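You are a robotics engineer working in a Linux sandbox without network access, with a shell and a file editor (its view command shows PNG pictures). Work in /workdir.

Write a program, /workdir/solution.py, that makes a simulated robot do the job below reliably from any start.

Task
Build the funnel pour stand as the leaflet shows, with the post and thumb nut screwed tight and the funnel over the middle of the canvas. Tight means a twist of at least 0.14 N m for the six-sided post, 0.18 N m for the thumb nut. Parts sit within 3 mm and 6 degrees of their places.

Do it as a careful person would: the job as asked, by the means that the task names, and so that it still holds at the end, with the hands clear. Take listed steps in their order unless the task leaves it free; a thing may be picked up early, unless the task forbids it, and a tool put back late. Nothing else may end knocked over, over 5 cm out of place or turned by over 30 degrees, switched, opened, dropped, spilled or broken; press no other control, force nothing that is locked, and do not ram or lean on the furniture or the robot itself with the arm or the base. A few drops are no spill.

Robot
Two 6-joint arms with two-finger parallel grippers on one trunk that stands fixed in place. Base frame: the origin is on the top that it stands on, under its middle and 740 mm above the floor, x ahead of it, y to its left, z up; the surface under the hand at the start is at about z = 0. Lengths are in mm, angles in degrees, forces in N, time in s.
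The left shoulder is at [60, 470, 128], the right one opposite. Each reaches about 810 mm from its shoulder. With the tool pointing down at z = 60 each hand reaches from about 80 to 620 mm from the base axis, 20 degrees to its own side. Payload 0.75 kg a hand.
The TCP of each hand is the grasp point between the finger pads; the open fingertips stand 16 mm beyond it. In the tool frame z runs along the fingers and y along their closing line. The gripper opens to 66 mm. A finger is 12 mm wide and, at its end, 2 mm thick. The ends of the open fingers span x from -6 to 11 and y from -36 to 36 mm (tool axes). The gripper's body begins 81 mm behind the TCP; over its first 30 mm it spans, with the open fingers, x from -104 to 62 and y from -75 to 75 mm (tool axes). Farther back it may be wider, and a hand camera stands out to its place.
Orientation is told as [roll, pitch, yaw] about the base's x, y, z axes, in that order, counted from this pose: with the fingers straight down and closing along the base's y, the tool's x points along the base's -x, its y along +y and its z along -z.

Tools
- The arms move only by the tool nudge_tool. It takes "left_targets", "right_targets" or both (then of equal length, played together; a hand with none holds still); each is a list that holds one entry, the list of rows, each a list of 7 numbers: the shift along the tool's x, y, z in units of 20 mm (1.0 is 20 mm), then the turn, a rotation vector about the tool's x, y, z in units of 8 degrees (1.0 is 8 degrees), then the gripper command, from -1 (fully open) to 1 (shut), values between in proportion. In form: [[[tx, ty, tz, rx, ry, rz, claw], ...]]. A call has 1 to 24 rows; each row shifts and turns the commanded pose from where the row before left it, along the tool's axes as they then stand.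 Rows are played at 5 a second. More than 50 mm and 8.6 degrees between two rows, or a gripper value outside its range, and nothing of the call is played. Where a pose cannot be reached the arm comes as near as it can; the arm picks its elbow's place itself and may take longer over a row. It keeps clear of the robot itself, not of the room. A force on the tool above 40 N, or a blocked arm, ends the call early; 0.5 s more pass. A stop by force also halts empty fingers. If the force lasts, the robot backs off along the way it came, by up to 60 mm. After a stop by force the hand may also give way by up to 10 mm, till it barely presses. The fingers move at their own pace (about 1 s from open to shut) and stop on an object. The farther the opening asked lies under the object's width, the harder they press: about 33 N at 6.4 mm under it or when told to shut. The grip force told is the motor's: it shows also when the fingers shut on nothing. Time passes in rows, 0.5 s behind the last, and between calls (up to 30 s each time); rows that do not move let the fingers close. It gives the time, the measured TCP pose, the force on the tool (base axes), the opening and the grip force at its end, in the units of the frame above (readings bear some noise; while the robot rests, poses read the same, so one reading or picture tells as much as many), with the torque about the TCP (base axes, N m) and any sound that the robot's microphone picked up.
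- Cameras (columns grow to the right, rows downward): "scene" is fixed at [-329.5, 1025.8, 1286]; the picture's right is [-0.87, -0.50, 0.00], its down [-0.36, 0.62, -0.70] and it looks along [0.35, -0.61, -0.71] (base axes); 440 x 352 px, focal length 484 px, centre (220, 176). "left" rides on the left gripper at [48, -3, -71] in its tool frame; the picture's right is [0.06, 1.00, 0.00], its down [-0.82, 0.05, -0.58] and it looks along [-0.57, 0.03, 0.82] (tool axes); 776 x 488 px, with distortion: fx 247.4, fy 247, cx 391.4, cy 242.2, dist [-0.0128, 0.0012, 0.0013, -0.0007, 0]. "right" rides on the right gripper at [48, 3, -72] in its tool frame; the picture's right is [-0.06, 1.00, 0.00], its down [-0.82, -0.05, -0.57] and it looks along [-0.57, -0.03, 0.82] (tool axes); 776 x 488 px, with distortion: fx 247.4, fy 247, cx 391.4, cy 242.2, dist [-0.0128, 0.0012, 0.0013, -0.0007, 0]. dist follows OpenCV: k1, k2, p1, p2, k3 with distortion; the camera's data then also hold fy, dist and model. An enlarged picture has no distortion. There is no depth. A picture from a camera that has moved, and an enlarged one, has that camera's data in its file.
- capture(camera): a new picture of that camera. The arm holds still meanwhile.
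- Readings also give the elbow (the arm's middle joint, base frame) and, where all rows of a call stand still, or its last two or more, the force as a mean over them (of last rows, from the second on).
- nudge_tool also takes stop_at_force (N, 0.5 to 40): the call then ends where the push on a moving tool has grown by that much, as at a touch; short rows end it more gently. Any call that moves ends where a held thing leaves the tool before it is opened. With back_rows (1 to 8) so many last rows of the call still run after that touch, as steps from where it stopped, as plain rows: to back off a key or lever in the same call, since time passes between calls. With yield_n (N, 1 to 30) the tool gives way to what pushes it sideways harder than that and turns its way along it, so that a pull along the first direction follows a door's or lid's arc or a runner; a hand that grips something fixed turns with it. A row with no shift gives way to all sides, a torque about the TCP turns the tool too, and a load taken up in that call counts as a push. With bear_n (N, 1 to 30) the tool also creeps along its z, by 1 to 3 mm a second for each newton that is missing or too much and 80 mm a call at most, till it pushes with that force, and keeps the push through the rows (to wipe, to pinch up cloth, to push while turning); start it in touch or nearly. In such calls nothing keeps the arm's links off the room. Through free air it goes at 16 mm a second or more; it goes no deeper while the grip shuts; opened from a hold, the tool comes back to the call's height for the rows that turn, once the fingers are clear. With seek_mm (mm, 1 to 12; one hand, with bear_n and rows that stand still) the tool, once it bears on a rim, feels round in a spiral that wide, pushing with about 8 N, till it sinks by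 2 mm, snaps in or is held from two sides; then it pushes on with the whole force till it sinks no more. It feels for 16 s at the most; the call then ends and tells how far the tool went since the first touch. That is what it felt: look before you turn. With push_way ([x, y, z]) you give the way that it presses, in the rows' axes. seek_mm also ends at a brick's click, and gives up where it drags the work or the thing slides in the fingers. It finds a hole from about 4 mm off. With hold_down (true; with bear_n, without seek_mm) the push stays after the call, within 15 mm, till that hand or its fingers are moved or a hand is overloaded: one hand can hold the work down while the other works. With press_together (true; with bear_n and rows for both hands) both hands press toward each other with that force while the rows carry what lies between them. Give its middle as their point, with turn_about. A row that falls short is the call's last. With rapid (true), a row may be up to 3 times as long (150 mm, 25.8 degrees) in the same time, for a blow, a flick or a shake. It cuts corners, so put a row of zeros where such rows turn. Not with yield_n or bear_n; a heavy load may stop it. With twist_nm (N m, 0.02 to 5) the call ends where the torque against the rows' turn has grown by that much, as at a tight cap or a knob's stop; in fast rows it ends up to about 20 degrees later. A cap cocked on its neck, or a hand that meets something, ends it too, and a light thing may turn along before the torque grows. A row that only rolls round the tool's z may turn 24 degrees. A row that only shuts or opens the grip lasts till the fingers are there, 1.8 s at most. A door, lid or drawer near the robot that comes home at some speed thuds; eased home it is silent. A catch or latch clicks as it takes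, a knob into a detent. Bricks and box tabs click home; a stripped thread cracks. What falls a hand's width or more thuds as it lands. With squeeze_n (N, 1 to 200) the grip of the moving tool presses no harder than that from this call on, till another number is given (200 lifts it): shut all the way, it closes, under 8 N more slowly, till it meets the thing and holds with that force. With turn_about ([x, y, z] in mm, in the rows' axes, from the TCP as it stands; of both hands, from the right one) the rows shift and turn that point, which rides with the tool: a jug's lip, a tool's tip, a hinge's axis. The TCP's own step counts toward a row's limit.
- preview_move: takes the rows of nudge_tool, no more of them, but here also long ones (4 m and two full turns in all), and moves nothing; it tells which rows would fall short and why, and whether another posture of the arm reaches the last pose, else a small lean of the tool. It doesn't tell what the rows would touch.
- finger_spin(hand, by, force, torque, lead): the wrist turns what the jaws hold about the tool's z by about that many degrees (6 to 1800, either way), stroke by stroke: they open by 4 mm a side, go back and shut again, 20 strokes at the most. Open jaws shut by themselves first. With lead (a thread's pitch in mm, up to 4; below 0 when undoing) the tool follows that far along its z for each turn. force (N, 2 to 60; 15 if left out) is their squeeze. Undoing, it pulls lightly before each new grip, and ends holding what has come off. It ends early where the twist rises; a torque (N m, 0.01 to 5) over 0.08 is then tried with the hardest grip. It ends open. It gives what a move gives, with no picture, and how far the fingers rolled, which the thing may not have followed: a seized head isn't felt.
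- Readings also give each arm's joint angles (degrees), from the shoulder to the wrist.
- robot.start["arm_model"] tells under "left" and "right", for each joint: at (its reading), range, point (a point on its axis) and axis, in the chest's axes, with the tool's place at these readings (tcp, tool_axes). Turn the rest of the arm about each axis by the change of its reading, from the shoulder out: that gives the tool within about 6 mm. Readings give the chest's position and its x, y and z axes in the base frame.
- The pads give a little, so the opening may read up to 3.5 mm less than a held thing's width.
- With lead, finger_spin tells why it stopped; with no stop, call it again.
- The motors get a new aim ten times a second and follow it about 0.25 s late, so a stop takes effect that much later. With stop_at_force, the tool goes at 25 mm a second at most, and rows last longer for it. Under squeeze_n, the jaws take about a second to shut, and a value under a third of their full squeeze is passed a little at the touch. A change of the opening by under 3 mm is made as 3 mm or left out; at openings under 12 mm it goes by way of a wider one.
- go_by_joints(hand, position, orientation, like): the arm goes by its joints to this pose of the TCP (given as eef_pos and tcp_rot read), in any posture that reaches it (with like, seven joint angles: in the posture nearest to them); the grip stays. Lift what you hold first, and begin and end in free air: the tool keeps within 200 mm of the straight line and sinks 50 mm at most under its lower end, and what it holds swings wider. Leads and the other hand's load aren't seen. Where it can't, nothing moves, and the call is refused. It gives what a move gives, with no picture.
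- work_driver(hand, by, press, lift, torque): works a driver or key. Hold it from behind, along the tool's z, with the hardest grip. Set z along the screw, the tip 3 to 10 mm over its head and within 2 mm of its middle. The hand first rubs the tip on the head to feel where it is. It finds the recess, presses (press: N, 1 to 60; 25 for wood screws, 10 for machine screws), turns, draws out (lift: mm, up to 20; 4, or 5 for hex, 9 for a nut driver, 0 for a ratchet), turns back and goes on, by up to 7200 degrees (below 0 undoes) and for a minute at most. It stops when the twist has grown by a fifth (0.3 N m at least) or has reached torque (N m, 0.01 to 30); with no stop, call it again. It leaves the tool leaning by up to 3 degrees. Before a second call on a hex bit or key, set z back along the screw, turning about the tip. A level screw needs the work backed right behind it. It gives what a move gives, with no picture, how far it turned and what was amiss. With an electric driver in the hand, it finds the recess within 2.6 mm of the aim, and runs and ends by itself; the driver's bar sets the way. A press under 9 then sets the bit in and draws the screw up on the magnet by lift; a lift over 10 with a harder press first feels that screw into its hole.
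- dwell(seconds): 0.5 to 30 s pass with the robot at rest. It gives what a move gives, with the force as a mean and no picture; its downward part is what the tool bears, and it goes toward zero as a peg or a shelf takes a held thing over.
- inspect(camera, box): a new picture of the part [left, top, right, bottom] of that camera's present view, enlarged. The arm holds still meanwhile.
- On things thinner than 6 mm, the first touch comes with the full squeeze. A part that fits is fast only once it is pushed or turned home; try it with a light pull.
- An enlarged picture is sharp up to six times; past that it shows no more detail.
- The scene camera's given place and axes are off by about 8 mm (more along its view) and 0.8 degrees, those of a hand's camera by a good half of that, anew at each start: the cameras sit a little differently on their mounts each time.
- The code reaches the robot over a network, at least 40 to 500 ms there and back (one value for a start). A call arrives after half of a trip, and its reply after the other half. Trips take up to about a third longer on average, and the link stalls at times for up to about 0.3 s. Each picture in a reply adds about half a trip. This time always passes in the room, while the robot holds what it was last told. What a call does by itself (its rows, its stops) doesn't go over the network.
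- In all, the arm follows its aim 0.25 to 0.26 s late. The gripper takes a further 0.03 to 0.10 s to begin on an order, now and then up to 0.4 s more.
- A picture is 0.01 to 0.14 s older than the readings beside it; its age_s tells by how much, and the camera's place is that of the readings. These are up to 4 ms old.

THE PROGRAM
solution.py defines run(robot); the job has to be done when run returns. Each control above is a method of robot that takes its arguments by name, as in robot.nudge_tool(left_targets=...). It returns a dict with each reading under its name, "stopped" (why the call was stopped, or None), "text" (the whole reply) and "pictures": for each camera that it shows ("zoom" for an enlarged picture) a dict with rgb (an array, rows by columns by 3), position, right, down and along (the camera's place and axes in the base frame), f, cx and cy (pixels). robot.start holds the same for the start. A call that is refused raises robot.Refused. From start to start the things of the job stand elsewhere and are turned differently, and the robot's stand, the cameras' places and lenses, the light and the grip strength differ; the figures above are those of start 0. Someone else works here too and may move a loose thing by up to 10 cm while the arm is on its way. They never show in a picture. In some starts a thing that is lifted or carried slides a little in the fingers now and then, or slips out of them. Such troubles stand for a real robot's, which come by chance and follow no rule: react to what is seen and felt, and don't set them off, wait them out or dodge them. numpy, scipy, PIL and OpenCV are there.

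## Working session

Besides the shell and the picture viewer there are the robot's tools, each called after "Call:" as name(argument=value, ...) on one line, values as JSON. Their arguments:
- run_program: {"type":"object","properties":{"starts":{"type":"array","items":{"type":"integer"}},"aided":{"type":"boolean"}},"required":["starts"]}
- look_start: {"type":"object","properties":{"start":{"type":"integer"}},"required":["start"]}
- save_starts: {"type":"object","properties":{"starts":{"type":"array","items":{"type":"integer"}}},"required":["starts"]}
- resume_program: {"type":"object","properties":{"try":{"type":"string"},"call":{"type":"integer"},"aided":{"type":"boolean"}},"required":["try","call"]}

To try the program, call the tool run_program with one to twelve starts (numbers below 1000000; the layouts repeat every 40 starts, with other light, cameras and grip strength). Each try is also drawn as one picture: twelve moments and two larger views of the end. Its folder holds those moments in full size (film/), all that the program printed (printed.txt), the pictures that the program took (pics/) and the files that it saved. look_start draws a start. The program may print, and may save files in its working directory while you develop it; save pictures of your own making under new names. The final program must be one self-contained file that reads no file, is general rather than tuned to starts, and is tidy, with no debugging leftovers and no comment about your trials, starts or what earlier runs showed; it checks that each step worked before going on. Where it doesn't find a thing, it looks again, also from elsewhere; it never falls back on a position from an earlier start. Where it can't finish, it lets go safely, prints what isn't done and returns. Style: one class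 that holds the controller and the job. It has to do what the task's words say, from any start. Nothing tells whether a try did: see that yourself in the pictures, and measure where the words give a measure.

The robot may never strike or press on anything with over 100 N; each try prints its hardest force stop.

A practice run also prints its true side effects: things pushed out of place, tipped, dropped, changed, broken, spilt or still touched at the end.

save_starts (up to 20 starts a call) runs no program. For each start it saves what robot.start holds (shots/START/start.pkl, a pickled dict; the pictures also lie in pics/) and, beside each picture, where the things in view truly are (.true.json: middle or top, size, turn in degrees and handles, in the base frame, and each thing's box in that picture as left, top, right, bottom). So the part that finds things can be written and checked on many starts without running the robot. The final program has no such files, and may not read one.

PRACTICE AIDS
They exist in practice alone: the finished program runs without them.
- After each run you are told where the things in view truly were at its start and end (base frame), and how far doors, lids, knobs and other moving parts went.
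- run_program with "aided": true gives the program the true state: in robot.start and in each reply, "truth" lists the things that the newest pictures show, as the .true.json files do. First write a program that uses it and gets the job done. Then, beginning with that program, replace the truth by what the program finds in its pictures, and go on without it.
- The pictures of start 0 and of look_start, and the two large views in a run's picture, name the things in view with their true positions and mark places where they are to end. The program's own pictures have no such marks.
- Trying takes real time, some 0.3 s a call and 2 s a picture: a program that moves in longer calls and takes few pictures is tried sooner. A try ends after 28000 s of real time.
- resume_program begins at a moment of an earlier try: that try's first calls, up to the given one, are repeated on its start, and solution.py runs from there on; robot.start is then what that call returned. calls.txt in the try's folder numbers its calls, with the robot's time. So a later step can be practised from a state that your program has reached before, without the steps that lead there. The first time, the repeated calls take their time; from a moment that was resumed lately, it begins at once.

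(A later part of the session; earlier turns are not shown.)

```bash
cd /workdir; cat src/a_geometry.py src/b_shapes.py src/c_parts.py
```

```text
"""Builds the funnel pour stand with two arms, guided by the hand cameras.

Lengths are in mm, angles in degrees, forces in N. A pose is a 4 x 4 matrix.
"""
from functools import cache
from types import SimpleNamespace as Record

import cv2
import numpy as np
from scipy import ndimage
from scipy.spatial import ConvexHull, cKDTree
from scipy.spatial.transform import Rotation

X, Y, Z = np.eye(3)
STAR = np.r_[np.eye(3), -np.eye(3)]
RAD = np.pi / 180


# ---------------------------------------------------------------- rigid motions

def length(v):
    return np.linalg.norm(v, axis=-1)


def unit(v):
    v = np.asarray(v, float)
    return v / np.maximum(length(v), 1e-12)[..., None]


def dot(a, b):
    return np.einsum("...i,...i->...", a, b)


def angle(a, b):
    return np.arccos(np.clip(dot(unit(a), unit(b)), -1, 1)) / RAD


def wrap(degrees, period=360):
    return (degrees + period / 2) % period - period / 2


def heading(v):
    return np.arctan2(v[..., 1], v[..., 0]) / RAD


def ramp(value, low, high):
    return np.clip((value - low) / (high - low), 0, 1)


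def frame(axes=np.eye(3), origin=(0, 0, 0)):
    axes, origin = np.asarray(axes, float), np.asarray(origin, float)
    pose = np.zeros(np.broadcast_shapes(axes.shape[:-2], origin.shape[:-1]) + (4, 4))
    pose[..., :3, :3], pose[..., :3, 3], pose[..., 3, 3] = axes, origin, 1
    return pose


def shift(by):
    return frame(origin=by)


def turn(axis, degrees):
    """The rotation about an axis through the origin; one for each angle given."""
    cross = np.cross(np.eye(3), unit(axis))
    a = np.asarray(degrees, float)[..., None, None] * RAD
    return frame(np.eye(3) + np.sin(a) * cross + (1 - np.cos(a)) * cross @ cross)


def turn_about(point, axis, degrees):
    return shift(point) @ turn(axis, degrees) @ shift(-np.asarray(point))


def swing(a, b):
    """The least rotation that takes direction a to direction b."""
    return turn(np.cross(a, b), angle(a, b))


def motion(twist):
    """The pose given by a shift and a rotation vector."""
    return shift(twist[:3]) @ turn(twist[3:], length(twist[3:]))


def twist_of(pose):
    return np.r_[pose[:3, 3], Rotation.from_matrix(pose[:3, :3]).as_rotvec(degrees=True)]


def inverse(pose):
    axes = np.swapaxes(pose[..., :3, :3], -1, -2)
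    return frame(axes, -(axes @ pose[..., :3, 3:])[..., 0])


def apply(pose, points):
    return np.asarray(points, float) @ pose[:3, :3].T + pose[:3, 3]


def between(a, b, share):
    """The pose that lies the given share of the way from a to b."""
    return a @ motion(twist_of(inverse(a) @ b) * share)


def twists(pose):
    """Columns: what unit shifts along, and turns about, the pose's axes are in the base frame."""
    axes, origin = pose[:3, :3], pose[:3, 3]
    return np.block([[axes, np.cross(origin, axes.T).T * RAD], [np.zeros((3, 3)), axes * RAD]])


def steps(low, high, size):
    return np.arange(low, high + size / 2, size)


def grid(*axes):
    return np.stack(np.meshgrid(*axes, indexing="ij"), -1)


# ---------------------------------------------------------------- arms

DOWN = turn(Y, 180)
JOINTS = [0, 1, 3, 4, 5, 6]
ERROR_SPREAD = np.repeat([2.5, 2.5, 5, 0.3, 1.5, 0.5], 3) + 7 * (np.arange(18) == 14)


def read_pose(reply, hand):
    axes = Rotation.from_euler("xyz", reply[hand + "_tcp_rot"], degrees=True).as_matrix()
    return frame(axes, reply[hand + "_eef_pos"]) @ DOWN


def camera_pose(picture):
    axes = np.array([picture["right"], picture["down"], picture["along"]]).T
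    return frame(Rotation.from_matrix(axes).as_matrix(), picture["position"])


def camera_lens(picture):
    return Record(size=np.array(picture["rgb"].shape[1::-1]), centre=np.array([picture["cx"], picture["cy"]]),
                  focus=np.array([picture["f"], picture.get("fy", picture["f"])]), dist=picture.get("dist", np.zeros(5)))


def make_arm(start, hand):
    """An arm's measures, its errors (none known yet) and its state."""
    model, picture = start["arm_model"][hand], start["pictures"][hand]
    _, shoulder, elbow, _, wrist, _ = np.array(model["point"])[JOINTS]
    tcp, upper = np.array(model["tcp"]), elbow - shoulder
    sense = np.array([1, 1, 1, 1, 1, 1] if model["axis"][0][2] > 0 else [-1, 1, 1, -1, 1, -1])
    arm = Record(
        hand=hand, side=np.sign(shoulder[1]), shoulder=shoulder + start["chest position"],
        links=length(np.array([upper, wrist - elbow, tcp - wrist])),
        crank=np.arctan2(length(upper[:2]), upper[2]) / RAD - model["at"][1],
        limits=np.sort(np.array(model["range"])[JOINTS] * sense[:, None]),
        told_mount=inverse(read_pose(start, hand)) @ camera_pose(picture), lens=camera_lens(picture),
        tint=np.zeros(3), play=np.zeros(6), claw=-1.0, parked=False, held=None, grip=np.eye(4), width=0)
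    set_errors(arm, np.zeros(18))
    return arm


def set_errors(arm, errors):
    """Six joint offsets, the twist of the arm's foot and the twist of its camera on the mount."""
    arm.errors, arm.offsets = errors, errors[:6]
    arm.base = shift(arm.shoulder) @ motion(errors[6:12]) @ shift(-arm.shoulder)
    arm.mount = arm.told_mount @ motion(errors[12:])


def link_poses(arm, q):
    """The frames of the six joints and of the tool, for the angles q."""
    q = np.moveaxis(np.asarray(q, float), -1, 0)
    waist = shift(arm.shoulder) @ turn(Z, q[0])
    upper = waist @ turn(Y, q[1] + arm.crank)
    fore = upper @ shift(arm.links[0] * Z) @ turn(Y, q[2] - arm.crank)
    roll = fore @ shift(arm.links[1] * Z) @ turn(Z, q[3])
    wrist = roll @ turn(Y, q[4])
    flange = wrist @ turn(Z, q[5])
    return waist, upper, fore, roll, wrist, flange, flange @ shift(arm.links[2] * Z)


def told_tool(arm, q):
    return link_poses(arm, q)[-1]


def told_joints(arm, pose):
    """The joint angles at which the tool reads the given pose or poses."""
    upper, fore, hand = arm.links
    wrist = pose[..., :3, 3] - hand * pose[..., :3, 2] - arm.shoulder
    span = length(wrist)
    bend = np.arccos(np.clip((span ** 2 - upper ** 2 - fore ** 2) / (2 * upper * fore), -1, 1))
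    lean = (np.arctan2(length(wrist[..., :2]), wrist[..., 2])
            - np.arctan2(fore * np.sin(bend), upper + fore * np.cos(bend)))
    rest = turn(Y, -(lean + bend) / RAD) @ turn(Z, -heading(wrist)) @ pose
    return np.stack([heading(wrist), lean / RAD - arm.crank, bend / RAD + arm.crank, heading(rest[..., :3, 2]),
                     angle(rest[..., :3, 2], Z), heading(rest[..., 2, :3] * [-1, 1, 1])], -1)


def true_tool(arm, q):
    return arm.base @ told_tool(arm, q + arm.offsets)


def joints_for(arm, pose):
    """The joint readings at which the tool truly stands at the given pose or poses."""
    return told_joints(arm, inverse(arm.base) @ pose) - arm.offsets


def joint_slack(arm, q):
    """How far each joint's aim leads it for the arm's weight, and at most for its friction."""
    load = length(link_poses(arm, q)[3][..., :2, 3] - arm.shoulder[:2])[..., None] / 480
    return (load * [0, -1.1, 0, 0, 0, 0] + [0, 0, -0.45, 0, 0, 0],
            load * [0, 0.75, 0, 0, 0, 0] + [0.12, 0, 0.26, 0.1, 0.18, 0.15])


def leeway(arm, q):
    """Degrees left before a joint's limit, the stretched elbow or the straight wrist."""
    bend = np.minimum(q[..., 2], q[..., 2] + arm.offsets[2]) - arm.crank
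    ends = np.minimum(q - arm.limits[:, 0], arm.limits[:, 1] - q).min(-1)
    return np.minimum(ends, np.minimum(bend - 15, q[..., 4] - 10))


def tool_pose(point, yaw=0, lean=0, toward=0):
    """The tool turned by yaw from its home, then leant so that its tips point toward a heading."""
    return shift(point) @ turn(turn(Z, toward)[:3, 1], -lean) @ turn(Z, yaw) @ DOWN


# ---------------------------------------------------------------- shapes

def solid(corners, faces):
    """A closed triangle mesh with its creases, ready for outlines and lines of sight."""
    corners, faces = np.asarray(corners, float), np.asarray(faces)
    a, b, c = corners[faces.T]
    normals = np.cross(b - a, c - a)
    real = length(normals) > 1e-9
    faces, normals = faces[real], unit(normals[real])
    sharing = {}
    for number, face in enumerate(faces):
        for k in range(3):
            sharing.setdefault(tuple(sorted((face[k], face[k - 1]))), []).append(number)
    ends, sides = (np.array(x) for x in zip(*sharing.items()))
    fold = angle(*normals[sides.T])
    middle = (corners.min(0) + corners.max(0)) / 2
    return Record(corners=corners, faces=faces, normals=normals, a=a[real], ab=(b - a)[real], ac=(c - a)[real],
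                  ends=corners[ends[fold > 0.3]], sides=sides[fold > 0.3], sharp=fold[fold > 0.3] > 35,
                  middle=middle, radius=length(corners - middle).max())


def lathe(profile, sides=36, phase=0):
    """The solid swept about z by a profile of (radius, height), listed from the bottom outward and up."""
    around = turn(Z, phase + np.arange(sides) * 360 / sides)[:, :3, 0]
    corners, rings = [], []
    for radius, height in profile:
        rings.append(len(corners) + np.arange(sides) * (radius > 0))
        corners += list(radius * around + height * Z) if radius else [height * Z]
    faces = []
    for low, high in zip(rings, rings[1:] + rings[:int(profile[0][0] > 0)]):
        faces += list(zip(low, np.roll(low, -1), np.roll(high, -1))) + list(zip(low, np.roll(high, -1), high))
    return solid(corners, faces)


def rod(radius, low, high, sides=36, phase=0):
    return lathe([(0, low), (radius, low), (radius, high), (0, high)], sides, phase)


def tube(inner, outer, low, high):
    return lathe([(inner, low), (outer, low), (outer, high), (inner, high)])


def hull(points):
    points = np.asarray(points, float)
    skin = ConvexHull(points)
    a, b, c = points[skin.simplices.T]
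    outward = dot(np.cross(b - a, c - a), skin.equations[:, :3]) > 0
    return solid(points, np.where(outward[:, None], skin.simplices, skin.simplices[:, ::-1]))


def block(x, y, z):
    return hull(grid(x, y, z).reshape(-1, 3))


def moved(shape, pose):
    return solid(apply(pose, shape.corners), shape.faces)


def joined(*shapes):
    firsts = np.cumsum([0] + [len(s.corners) for s in shapes])
    return solid(np.vstack([s.corners for s in shapes]), np.vstack([s.faces + n for s, n in zip(shapes, firsts)]))


def hides(shape, eye, points):
    """Which points lie behind the shape, seen from the eye; all in the shape's frame."""
    rays, hidden, to_middle = points - eye, np.zeros(len(points), bool), shape.middle - eye
    spans = length(rays)
    along = np.clip(rays @ to_middle / spans, 0, spans)
    near = np.flatnonzero(along * (along - 2 * rays @ to_middle / spans) + to_middle @ to_middle < shape.radius ** 2)
    if len(near):
        front = dot(shape.normals, eye - shape.a) > 0
        origin, ab, ac = eye - shape.a[front], shape.ab[front], shape.ac[front]
        planes = np.array([np.cross(ac, ab).T, np.cross(ac, origin).T, np.cross(origin, ab).T], np.float32)
        height = -dot(origin, planes[0].T).astype(np.float32)
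        for some in np.array_split(near, 1 + len(near) // 1000):
            scale, u, v = rays[some].astype(np.float32) @ planes
            hidden[some] = ((np.minimum(u, v) > -1e-5 * scale) & (u + v < (1 + 1e-5) * scale)
                            & (height < scale * (1 - 0.3 / spans[some, None]).astype(np.float32))).any(1)
    return hidden


def visible_edges(shape, eye, spacing):
    """Points on the edges in sight, the way across each edge, and whether it is on the silhouette."""
    front = (dot(shape.normals, eye - shape.a) > 0)[shape.sides]
    limb = front[:, 0] != front[:, 1]
    used = np.flatnonzero(limb | front[:, 0] & shape.sharp)
    first, last = shape.ends[used, 0], shape.ends[used, 1]
    run = np.r_[0, np.cumsum(length(last - first))]
    at = np.arange(spacing / 2, run[-1], spacing)
    edge = np.searchsorted(run, at) - 1
    along = unit(last - first)[edge]
    points = first[edge] + along * (at - run[edge])[:, None]
    across = unit(np.cross(along, points - eye))
    across *= np.where(dot(across, shape.normals[shape.sides[used[edge]]].sum(1)) < 0, -1, 1)[:, None]
    limb = limb[used[edge]]
    seen = ~hides(shape, eye, points + 0.05 * across * limb[:, None])
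    points, across, limb = points[seen], across[seen], limb[seen]
    return points, across, limb & ~hides(shape, eye, eye + 9 * (points + 0.7 * across - eye))


def skin_points(shape, spacing=4):
    """Points that cover the shape's surface about that far apart."""
    points = []
    for a, ab, ac in zip(shape.a, shape.ab, shape.ac):
        u, v = grid(*(np.linspace(0, 1, 2 + int(length(side) / spacing * 1.5)) for side in (ab, ac))).reshape(-1, 2).T
        points.append((a + u[:, None] * ab + v[:, None] * ac)[u + v < 1.001])
    points = np.vstack(points)
    return points[np.unique(np.round(points / spacing), axis=0, return_index=True)[1]]


# ---------------------------------------------------------------- the things of the job
# A colour class maps red, blue and light (see log_colour) to a fit from 0 to 1.

WOOD = np.array([0.09, -0.19, 5.25])
COLOURS = {
    "slate": lambda red, blue, light: ramp(blue - red, -0.2, 0.15),
    "grey": lambda red, blue, light: ramp(blue - red, -0.22, -0.08) * ramp(blue - red, 0.17, 0.1) * ramp(light, 4.2, 4.5),
    "white": lambda red, blue, light: ramp(blue - red, -0.22, -0.08) * ramp(blue - red, 0.19, 0.07) * ramp(light, 4.3, 4.8),
    "steel": lambda red, blue, light: ramp(blue - red, -0.28, -0.12) * ramp(blue - red, 0.6, 0.4),
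    "black": lambda red, blue, light: ramp(light, 4.55, 4.15) * ramp(abs(blue - red), 0.5, 0.3),
    "blue": lambda red, blue, light: ramp(blue - red, 0.35, 0.75),
    "yellow": lambda red, blue, light: ramp(red - blue * 2.5, 0.9, 1.7) * ramp(red + blue * 0.6, 0.05, -0.1),
    "red": lambda red, blue, light: ramp(red, 0.3, 0.65),
    "cloth": lambda red, blue, light: np.maximum(ramp(red, 0.25, 0.4), ramp(blue, -0.35, -0.5)),
}
FINGER = hull([(x, y, z) for z, xs, ys in ((16.5, (-3, 8), (0, 2.5)), (-44, (-27, 29), (3, 26)), (-81, (-22, 27), (5, 26)))
               for x in xs for y in ys])
FINGERS = [(side, hull(FINGER.corners * [1, side, 1])) for side in (1, -1)]
OPEN = 66
FLOOR = 8
PINS = np.array([(-60, 11, FLOOR), (60, 11, FLOOR), (-60, -61, FLOOR), (60, -61, FLOOR)], float)
STUD = np.array([0, 80, FLOOR], float)
MIDDLE = PINS.mean(0)
TRAY = lathe([(0, 0), (155.6, 0), (155.6, 15), (151.3, 15), (151.3, FLOOR), (0, FLOOR)], 4, 45)
PEGS = joined(*(moved(lathe([(0, 0), (4, 0), (4, 10.3), (2.3, 12), (0, 12)], 16), shift(pin)) for pin in PINS),
              moved(lathe([(0, 0), (3.7, 0), (3.7, 13.2), (3, 14), (0, 14)], 16), shift(STUD)))


def make_kind(shape, colour=None, tilts=(0,), period=360, spins=(0,), levels=(1, 6)):
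    """A kind of thing: its shape and colour, and the tilts, turns and heights at which it may rest."""
    skin = skin_points(shape, np.clip(shape.radius / 40, 3, 7))
    rests = [[turn(Z, yaw) @ turn(Y, tilt) @ turn(Z, spin) for yaw in yaws for spin in spins] for tilt in tilts
             for yaws in (np.arange(0, 360, 10).reshape(4, -1) if tilt % 180 else [np.arange(0, period, 10)])]
    rests = [np.array([shift((level - apply(pose, shape.corners)[:, 2].min()) * Z - apply(pose, skin.mean(0)) * [1, 1, 0])
                       @ pose for pose in poses for level in levels]) for poses in rests]
    return Record(shape=shape, colour=COLOURS.get(colour), skin=skin, rests=rests)


KINDS = {
    "board": make_kind(block((-125, 125), (-110, 110), (0, 6)), "slate", period=10, levels=[0]),
    "tray": make_kind(TRAY, "grey", period=90, levels=[0]),
    "pegs": make_kind(PEGS),
    "pan": make_kind(joined(TRAY, PEGS), "grey"),
    "leaflet": make_kind(hull([(x, y, z) for x, z in ((-93, 0), (93, 0), (0, 265)) for y in (-210, 210)]), "white"),
    "cover": make_kind(block((-110, 110), (-110, 110), (0, 35))),
    "holder": make_kind(tube(20.3, 29, 0, 56)),
    "block": make_kind(block((-50, 50), (-20, 20), (0, 35))),
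    "peg": make_kind(rod(4, 0, 14, 12)),
    "riser": make_kind(lathe([(0, 14), (4.3, 14), (4.3, 0), (14, 0), (14, 4.5), (12.35, 4.5), (11.55, 30), (0, 30)]),
                       "white", (0, 21, 94, 180), 10),
    "canvas": make_kind(block((-75, 75), (-50, 50), (0, 16)), "white", period=180, levels=(4, 41)),
    "post": make_kind(joined(rod(12, 0, 68, 6), lathe([(0, 68), (5, 68), (5, 137), (3.7, 137), (3.7, 151), (0, 151)], 20)),
                      "steel", (0, 90), 60, levels=[6]),
    "sleeve": make_kind(tube(5.3, 10, 0, 50), "black", (0, 72, 90), 10),
    "ring arm": make_kind(joined(tube(5.3, 12, 0, 20), moved(tube(20, 28, 0, 8), shift(105 * X)),
                                 block((10, 79), (-7, 7), (0, 8)), block((10, 71), (-4, 4), (8, 17))), "blue", (0, 180)),
    "nut": make_kind(joined(tube(4.2, 15, 5, 15), tube(4.2, 8.5, 0, 5)), "yellow", (0, 35, 90, 180), 10),
    "funnel": make_kind(lathe([(4, 0), (6, 0), (6, 18), (19.2, 40.5), (19.2, 50), (28, 50), (28, 74), (25, 74), (25, 53),
                               (17, 53), (17, 41), (4, 18)]), "red", (0, 68, 180), 10, levels=(1, 6, 12)),
    "divider": make_kind(joined(block((-23.4, 23.4), (-1.5, 1.5), (0, 21)), block((-1.5, 1.5), (-23.4, 23.4), (0, 21)),
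                                lathe([(0, 21), (4, 21), (4, 29), (7, 29), (7, 43), (0, 43)], 24)),
                         "yellow", (0, 16, 115), 90, (0, 45)),
}


def make_thing(name, pose):
    return Record(name=name, pose=pose, seat=None, built=False, **vars(KINDS[name]))


def middle_of(thing):
    return apply(thing.pose, thing.shape.middle)


def make_grip(width, squeeze, heights, depths, mouth, rests, period=0, spins=steps(0, 345, 15)):
    """How a part is taken: across that width, at one of the heights on its axis, so far toward the fingertips.

    It has to be lowered by mouth onto its seat, can be put aside at the tilts in rests,
    and looks the same after a turn by period (0 if its turn doesn't matter).
    """
    height, depth, spin, tilt = grid(heights, depths, spins, steps(-120, 120, 7.5)).reshape(-1, 4).T
    grasps = shift(height[:, None] * Z) @ turn(Z, spin) @ turn(Y, tilt) @ DOWN @ shift(-depth[:, None] * Z)
    costs = abs(height - heights[0]) / 10 + abs(depth - depths[0]) / 4 + (tilt / 40) ** 2
    return Record(width=width, wide=min(width + 12, OPEN), squeeze=squeeze, grasps=grasps, costs=costs, mouth=mouth,
                  rests=rests, period=period, plain=shift(heights[0] * Z) @ DOWN @ shift(-depths[0] * Z))


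GRIPS = {
    "riser": make_grip(24.5, 20, [17], [7, 10, 12], 12, (0, 94)),
    "post": make_grip(21, 200, [62], [13], 9, (0, 90), spins=steps(0, 300, 60)),
    "sleeve": make_grip(20, 20, [32, 22], [4, 9, 12], 83, (0, 90)),
    "ring arm": make_grip(24, 200, [12], [9], 33, (0,), 360),
    "nut": make_grip(28.5, 200, [10], [9, 12], 5, (0, 90)),
    "funnel": make_grip(55.5, 20, [62], [6, 10], 25, (68,)),
    "divider": make_grip(14, 200, [36], [8], 21, (0,), 90),
}
```

```bash
cd /workdir; cat src/d_vision.py src/e_find.py
```

```text
# ---------------------------------------------------------------- pictures

def viewpoint(arm, q, gap, lens=None):
    view = Record(arm=arm, q=q, gap=gap, **vars(lens or arm.lens))
    place_view(view)
    return view


def make_view(picture, arm, reading):
    """A hand camera's picture, with the joint angles and the opening it was taken at."""
    told = camera_pose(picture) @ inverse(arm.told_mount)
    told[:3, 3] = reading[arm.hand + "_eef_pos"]
    view = viewpoint(arm, told_joints(arm, told), reading[arm.hand + "_finger_gap"], camera_lens(picture))
    view.rgb = cv2.GaussianBlur(picture["rgb"], (0, 0), 0.7)
    return view


def place_view(view):
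    view.tool = true_tool(view.arm, view.q)
    view.pose = view.tool @ view.arm.mount
    view.eye = view.pose[:3, 3]


def project(view, points):
    points = apply(inverse(view.pose), points)
    x, y = np.moveaxis(np.clip(points[..., :2] / np.maximum(points[..., 2:], 1e-3), -3, 3), -1, 0)
    k1, k2, p1, p2, k3 = view.dist
    r2 = x * x + y * y
    gain = 1 + r2 * (k1 + r2 * (k2 + r2 * k3))
    return np.stack([x * gain + 2 * p1 * x * y + p2 * (r2 + 2 * x * x),
                     y * gain + 2 * p2 * x * y + p1 * (r2 + 2 * y * y)], -1) * view.focus + view.centre


def pixel_slopes(view, points):
    """How each point's pixel moves as the point moves: N x 2 x 3."""
    return np.stack([project(view, points + 0.01 * axis) - project(view, points) for axis in (X, Y, Z)], -1) / 0.01


def sample(view, pixels):
    """The picture's colours at these pixels."""
    places = np.resize(pixels.astype(np.float32), (pixels.size // 2048 + 1, 1024, 2))
    found = cv2.remap(view.rgb, places, None, cv2.INTER_LINEAR, borderMode=cv2.BORDER_REPLICATE)
    return found.reshape(-1, 3)[:pixels.size // 2].reshape(*pixels.shape[:-1], 3).astype(np.float32)


def finger_things(tool, gap):
    return [Record(shape=shape, pose=tool @ shift(side * gap / 2 * Y)) for side, shape in FINGERS]


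def in_sight(view, points, blockers=()):
    """Which points are in the picture and hidden neither by the fingers nor by the blockers."""
    pixels = project(view, points)
    seen = (pixels > 3).all(-1) & (pixels < view.size - 4).all(-1)
    for thing in [*finger_things(view.tool, view.gap), *blockers]:
        into = inverse(thing.pose)
        seen[seen] = ~hides(thing.shape, apply(into, view.eye), apply(into, points[seen]))
    return seen


def log_colour(rgb):
    """Red and blue against green, and brightness, all as logarithms."""
    red, green, blue = np.moveaxis(np.log(rgb + 8), -1, 0)
    return np.stack([red - green, blue - green, np.maximum(np.maximum(red, green), blue)], -1)


def likeness(view, rgb, colour):
    """How well colours from this view fit a colour class, from 0 to 1."""
    return colour(*np.moveaxis(log_colour(rgb) - view.arm.tint, -1, 0))


def find_tint(views):
    """A camera's colour cast, taken from the wood of the table."""
    spots = grid(steps(80, 500, 10), steps(-450, 450, 10), [0]).reshape(-1, 3)
    seen = np.vstack([log_colour(sample(view, project(view, spots[in_sight(view, spots)]))) for view in views])
    seen = seen[(seen[:, 0] < 0.3) & (seen[:, 1] > -0.5)]
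    warmth = seen[:, 0] - seen[:, 1]
    return np.median(seen[abs(warmth - np.percentile(warmth, 80)) < 0.05], axis=0) - WOOD


def outline(view, thing, blockers=(), spacing=3):
    """The thing's edges in a view: their pixels, their outward normals, and how these move with the thing."""
    shape, eye = thing.shape, apply(inverse(thing.pose), view.eye)
    points, across, limb = visible_edges(shape, eye, spacing * length(eye - shape.middle) / view.focus[0])
    points, across = apply(thing.pose, points), across @ thing.pose[:3, :3].T
    seen = in_sight(view, points, [b for b in blockers if b is not thing])
    points, across, limb = points[seen], across[seen], limb[seen]
    slopes = pixel_slopes(view, points)
    normals = unit(dot(slopes, np.cross(across, points - view.eye)[:, None]))[:, ::-1] * [1, -1]
    normals *= np.sign(dot(normals, dot(slopes, across[:, None])))[:, None]
    pull = np.einsum("ni,nij->nj", normals, slopes)
    return Record(pixels=project(view, points), normals=normals, limb=limb, points=points,
                  wrench=np.c_[pull, np.cross(points, pull)])


def edge_offsets(view, line, reach, colour=None):
    """How far outward of each outline point the picture's edge lies, and how clear that edge is.

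    With a colour, the edge is where that colour ends; without, it is the nearest strong change.
    """
    if not len(line.pixels):
        return np.zeros(0), np.zeros(0)
    pitch = max(0.5, reach / 10)
    offsets = steps(-reach - 2 * pitch, reach + 2 * pitch, pitch)
    across = line.pixels[:, None] + offsets[:, None] * line.normals[:, None]
    along = line.normals[:, None, ::-1] * [1, -1]
    profile = sum(sample(view, across + k * along) for k in (-1, 0, 1)) / 3
    if colour:
        profile = likeness(view, profile, colour)
        strength = np.maximum(profile[:, :-2] - profile[:, 2:], 0) * line.limb[:, None] / 0.25
    else:
        strength = length(profile[:, :-2] - profile[:, 2:]) / (8 + 0.05 * profile[:, 1:-1].mean(-1))
    before, here, after = strength[:, :-2], strength[:, 1:-1], strength[:, 2:]
    peaks = np.sqrt(here) * (here >= before) * (here > after) * np.exp(-0.6 * (offsets[2:-2] / reach) ** 2)
    best = np.arange(len(peaks)), peaks.argmax(1)
    bow = np.minimum(before[best] - 2 * here[best] + after[best], -1e-9)
    found = offsets[2:-2][best[1]] + np.clip(0.5 * (before[best] - after[best]) / bow, -1, 1) * pitch
    return found, np.clip(here[best], 0, 1) ** 2 * (peaks[best] > 0)


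def robust_step(rows, values, weights, scale, drift, spread):
    """One least-squares step that discounts outliers, and its covariance.

    The unknowns have drifted so far from what was expected of them, within that spread.
    """
    step = np.zeros(rows.shape[1])
    for slack in (4, 2, 1, 1):
        trust = weights / scale ** 2 / (1 + ((values - rows @ step) / (2 * slack * scale)) ** 2) ** 2
        covariance = np.linalg.inv(rows.T @ (rows * trust[:, None]) + np.diag(spread ** -2.0))
        step = covariance @ (rows.T @ (trust * values) - drift / spread ** 2)
    return step, covariance


def error_twists(view):
    """Columns: how each of its arm's 18 errors moves the view's camera."""
    arm = view.arm
    links = link_poses(arm, view.q + arm.offsets)
    joints = [twists(arm.base @ link)[:, axis] for link, axis in zip(links, (5, 4, 4, 5, 4, 5))]
    return np.c_[np.transpose(joints), twists(shift(arm.shoulder)), twists(view.pose)]


def calibrate(arms, marks, views, reaches):
    """Fits the arms' errors, and the places of things that lie flat, to those things' outlines."""
    spread = np.r_[np.tile(ERROR_SPREAD, len(arms)), np.tile([50, 50, 10], len(marks))]
    first = 18 * len(arms)
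    for reach in reaches:
        rows, values, weights = [], [], []
        for view in views:
            slot, slopes = 18 * [arm.hand for arm in arms].index(view.arm.hand), error_twists(view)
            for k, mark in enumerate(marks):
                line = outline(view, mark, spacing=6)
                offsets, clear = edge_offsets(view, line, reach, mark.colour if reach > 2 else None)
                row = np.zeros((len(offsets), len(spread)))
                row[:, slot:slot + 18] = -line.wrench @ slopes
                row[:, first + 3 * k:first + 3 * k + 3] = line.wrench @ twists(mark.pose)[:, [0, 1, 5]]
                rows.append(row), values.append(offsets), weights.append(0.1 * clear)
        drift = np.concatenate([arm.errors for arm in arms] + [np.zeros(3 * len(marks))])
        step, _ = robust_step(np.vstack(rows), np.concatenate(values), np.concatenate(weights), reach / 5, drift, spread)
        for arm, change in zip(arms, step[:first].reshape(-1, 18)):
            set_errors(arm, arm.errors + change)
        for mark, (x, y, yaw) in zip(marks, step[first:].reshape(-1, 3)):
            mark.pose = mark.pose @ shift((x, y, 0)) @ turn(Z, yaw)
        for view in views:
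            place_view(view)


# ---------------------------------------------------------------- finding things

def votes_for(colour, points, views, blockers=()):
    """How well each point shows a colour, on average over the views that see it; 0.3 where none does."""
    flat = points.reshape(-1, 3)
    total, count = np.full(len(flat), 0.15), np.full(len(flat), 0.5)
    for view in views:
        seen = in_sight(view, flat, blockers)
        total[seen] += likeness(view, sample(view, project(view, flat[seen])), colour)
        count += seen
    return (total / count).reshape(points.shape[:-1])


def likely_spots(name, views, blockers, area, level, count):
    """The places in an area (x and y ranges) at that level where the thing's colour stands out at its size."""
    kind = KINDS[name]
    cell, radius = np.clip(kind.shape.radius / 6, 4, 15), kind.shape.radius
    tops = [apply(pose, kind.shape.corners)[:, 2].max() for pose in kind.rests[0]]
    spots = grid(*(steps(low - radius, high + radius, cell) for low, high in area), np.linspace(9, 0.8 * max(tops), 4))
    plan = votes_for(kind.colour, spots + level * Z, views, blockers).max(-1) ** 2
    score = ndimage.gaussian_filter(plan, 0.4 * radius / cell) - 0.7 * ndimage.gaussian_filter(plan, 1.2 * radius / cell)
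    spots = spots[:, :, 0] * [1, 1, 0] + level * Z
    inside = (abs(spots[..., :2] - np.mean(area, 1)) <= np.ptp(area, 1) / 2 + cell / 2).all(-1)
    score = np.where(inside, score, 0)
    peaks = (score == ndimage.maximum_filter(score, 1 + 2 * int(0.6 * radius / cell))) & (score > 0.02)
    return spots[peaks][np.argsort(-score[peaks])[:count]]


def likely_poses(name, views, blockers, spot):
    """For each way that the thing can rest, its best pose near the spot, with a score; the best first."""
    kind = KINDS[name]
    cell, radius = max(2.5, kind.shape.radius / 18), kind.shape.radius
    outer = hull(kind.shape.corners)
    halo = skin_points(outer, 2 * cell)
    halo += 2.5 * cell * unit(halo - outer.middle)
    skin, halo = (p[np.random.default_rng(0).permutation(len(p))[:150]] for p in (kind.skin, halo))
    probes, signs = np.vstack([skin, halo]), np.r_[np.full(len(skin), 1 / len(skin)), np.full(len(halo), -0.6 / len(halo))]
    cells = [np.round((poses[:, None, :3, :3] @ probes[..., None])[..., 0] / cell + poses[:, None, :3, 3] / cell).astype(int)
             for poses in kind.rests]
    wide, slack = max(abs(c[..., :2]).max() for c in cells), int(0.45 * radius / cell) + 2
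    side = np.arange(-wide - slack, wide + slack + 1)
    volume = votes_for(kind.colour, spot + cell * grid(side, side, np.arange(max(c[..., 2].max() for c in cells) + 1)),
                       views, blockers)
    moves = grid(*[np.arange(-slack, slack + 1)] * 2, [0]).reshape(-1, 3)
    strides, found = np.array(volume.strides) // volume.itemsize, []
    for poses, places in zip(kind.rests, cells):
        index = np.maximum(places + [wide + slack, wide + slack, 0], 0) @ strides
        scores = np.array([volume.ravel()[index + move @ strides] @ signs for move in moves])
        move, pose = np.unravel_index(scores.argmax(), scores.shape)
        found.append((scores.max(), shift(spot + cell * moves[move]) @ poses[pose]))
    return sorted(found, key=lambda pair: -pair[0])


def edge_match(thing, view, blockers, reach, colour=None):
    """The thing's outline in a view, how far off the edges lie (mm), how clear they are, and a pixel's size."""
    line = outline(view, thing, blockers)
    pixel = length(view.eye - middle_of(thing)) / view.focus[0]
    offsets, clear = edge_offsets(view, line, max(reach / pixel, 1.5), colour)
    line.wrench *= pixel
    return line, offsets * pixel, clear, pixel


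def fit(thing, views, blockers, spread, reach=4, axes=np.eye(3)):
    """Moves the thing onto its outline in the views: first by colour, then by any edge.

    The spread tells how unsure its place and turn are, along and about the axes; the reach how far to search.
    """
    drift, spread = np.zeros(6), np.asarray(spread, float)
    coarse = [(size, thing.colour) for size in (25, 15, 10, 7, 5, 4, 3, 2) if size <= reach]
    for size, colour in coarse + [(2, None), (1.3, None), (0.8, None), (0.6, None)]:
        centre, rows, values, weights = frame(axes, middle_of(thing)), [], [], []
        for view in views:
            line, offsets, clear, pixel = edge_match(thing, view, blockers, size, colour)
            noise = max(size / 4, 0.4 * pixel)
            rows.append(line.wrench @ twists(centre) / noise), values.append(offsets / noise), weights.append(0.15 * clear)
        step, _ = robust_step(np.vstack(rows), np.concatenate(values), np.concatenate(weights), 1, drift, spread)
        thing.pose = centre @ motion(step) @ inverse(centre) @ thing.pose
        drift += step
    return drift


def support(thing, views, blockers):
    """What share of the thing's edges the views show, and how well its colour fills just its silhouette."""
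    edges, fills = [np.zeros(10)], [np.zeros(10)]
    for view in views:
        line, offsets, clear, pixel = edge_match(thing, view, blockers, 1)
        edges.append(np.sqrt(clear) * np.exp(-(offsets / max(0.6, 0.8 * pixel)) ** 2))
        if thing.colour:
            across = max(1.2 / pixel, 1.5) * line.normals[line.limb]
            inner, outer = (likeness(view, sample(view, line.pixels[line.limb] + way * across), thing.colour) for way in (-1, 1))
            fills.append(inner - outer)
    return np.concatenate(edges).mean(), np.concatenate(fills).mean()


def best_views(views, point, blockers, count=6):
    views = [view for view in views if in_sight(view, point + 12 * STAR, blockers).sum() > 1]
    return sorted(views, key=lambda view: length(view.eye - point) / view.focus[0])[:count]


def find(name, views, blockers, spots, poses=()):
    """The best match for a thing near the spots or at the poses, its support as thing.score; None if there is none."""
    guesses = sorted((guess for spot in spots for guess in likely_poses(name, views, blockers, spot)), key=lambda g: -g[0])
    guesses = [pose for score, pose in guesses[:8] if score > max(0.15, 0.7 * guesses[0][0])]
    things, reach = [], max(5, KINDS[name].shape.radius / 10)
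    for pose, reach in [(pose, 1) for pose in poses] + [(pose, reach) for pose in [*poses, *guesses]]:
        thing = make_thing(name, pose)
        near = best_views(views, middle_of(thing), blockers)
        if near:
            fit(thing, near, blockers, (8, 8, 4, 8, 8, 15), reach)
            thing.score = support(thing, near, blockers)
            things.append(thing)
    return max(things, key=lambda thing: 2 * thing.score[0] + thing.score[1], default=None)


def find_flat(name, views, blockers, area):
    """The rough pose of a large thing that lies flat in the area; the area's middle if nothing stands out."""
    spots = likely_spots(name, views, blockers, area, 0, 2)
    guesses = [guess for spot in spots for guess in likely_poses(name, views, blockers, spot)]
    return max(guesses, key=lambda guess: guess[0])[1] if guesses else shift([*np.mean(area, 1), 0])


def tidied(thing):
    """The thing's pose with a slight tilt taken out and, if it is round, with its x axis toward its tilt."""
    axis = thing.pose[:3, 2]
    pose = thing.pose
    if thing.name in ("riser", "sleeve", "nut", "funnel"):
        pose = shift(pose[:3, 3]) @ turn(Z, heading(axis)) @ turn(Y, angle(axis, Z))
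    if angle(axis, Z) < 3:
        pose = shift(middle_of(thing)) @ swing(axis, Z) @ shift(-middle_of(thing)) @ pose
    return pose


def gone(thing, views, blockers):
    """Whether the views show that the thing isn't where it was."""
    core = apply(thing.pose, thing.skin[::1 + len(thing.skin) // 60])
    return thing.name != "post" and votes_for(thing.colour, core, views, blockers).mean() < 0.2


def find_cloths(views):
    """Points that fill the cloths on the table, as far as the views let them be told from empty space."""
    spots = grid(steps(100, 620, 12), steps(-720, 720, 12), steps(6, 102, 12))
    filled = np.logical_and.accumulate(votes_for(COLOURS["cloth"], spots, views) > 0.65, axis=2)
    patches, count = ndimage.label(ndimage.binary_opening(filled[..., 0], np.ones((2, 2))))
    wide = np.isin(patches, np.flatnonzero(np.bincount(patches.ravel()) > 50)) & (patches > 0)
    return spots[filled & wide[..., None]]
```

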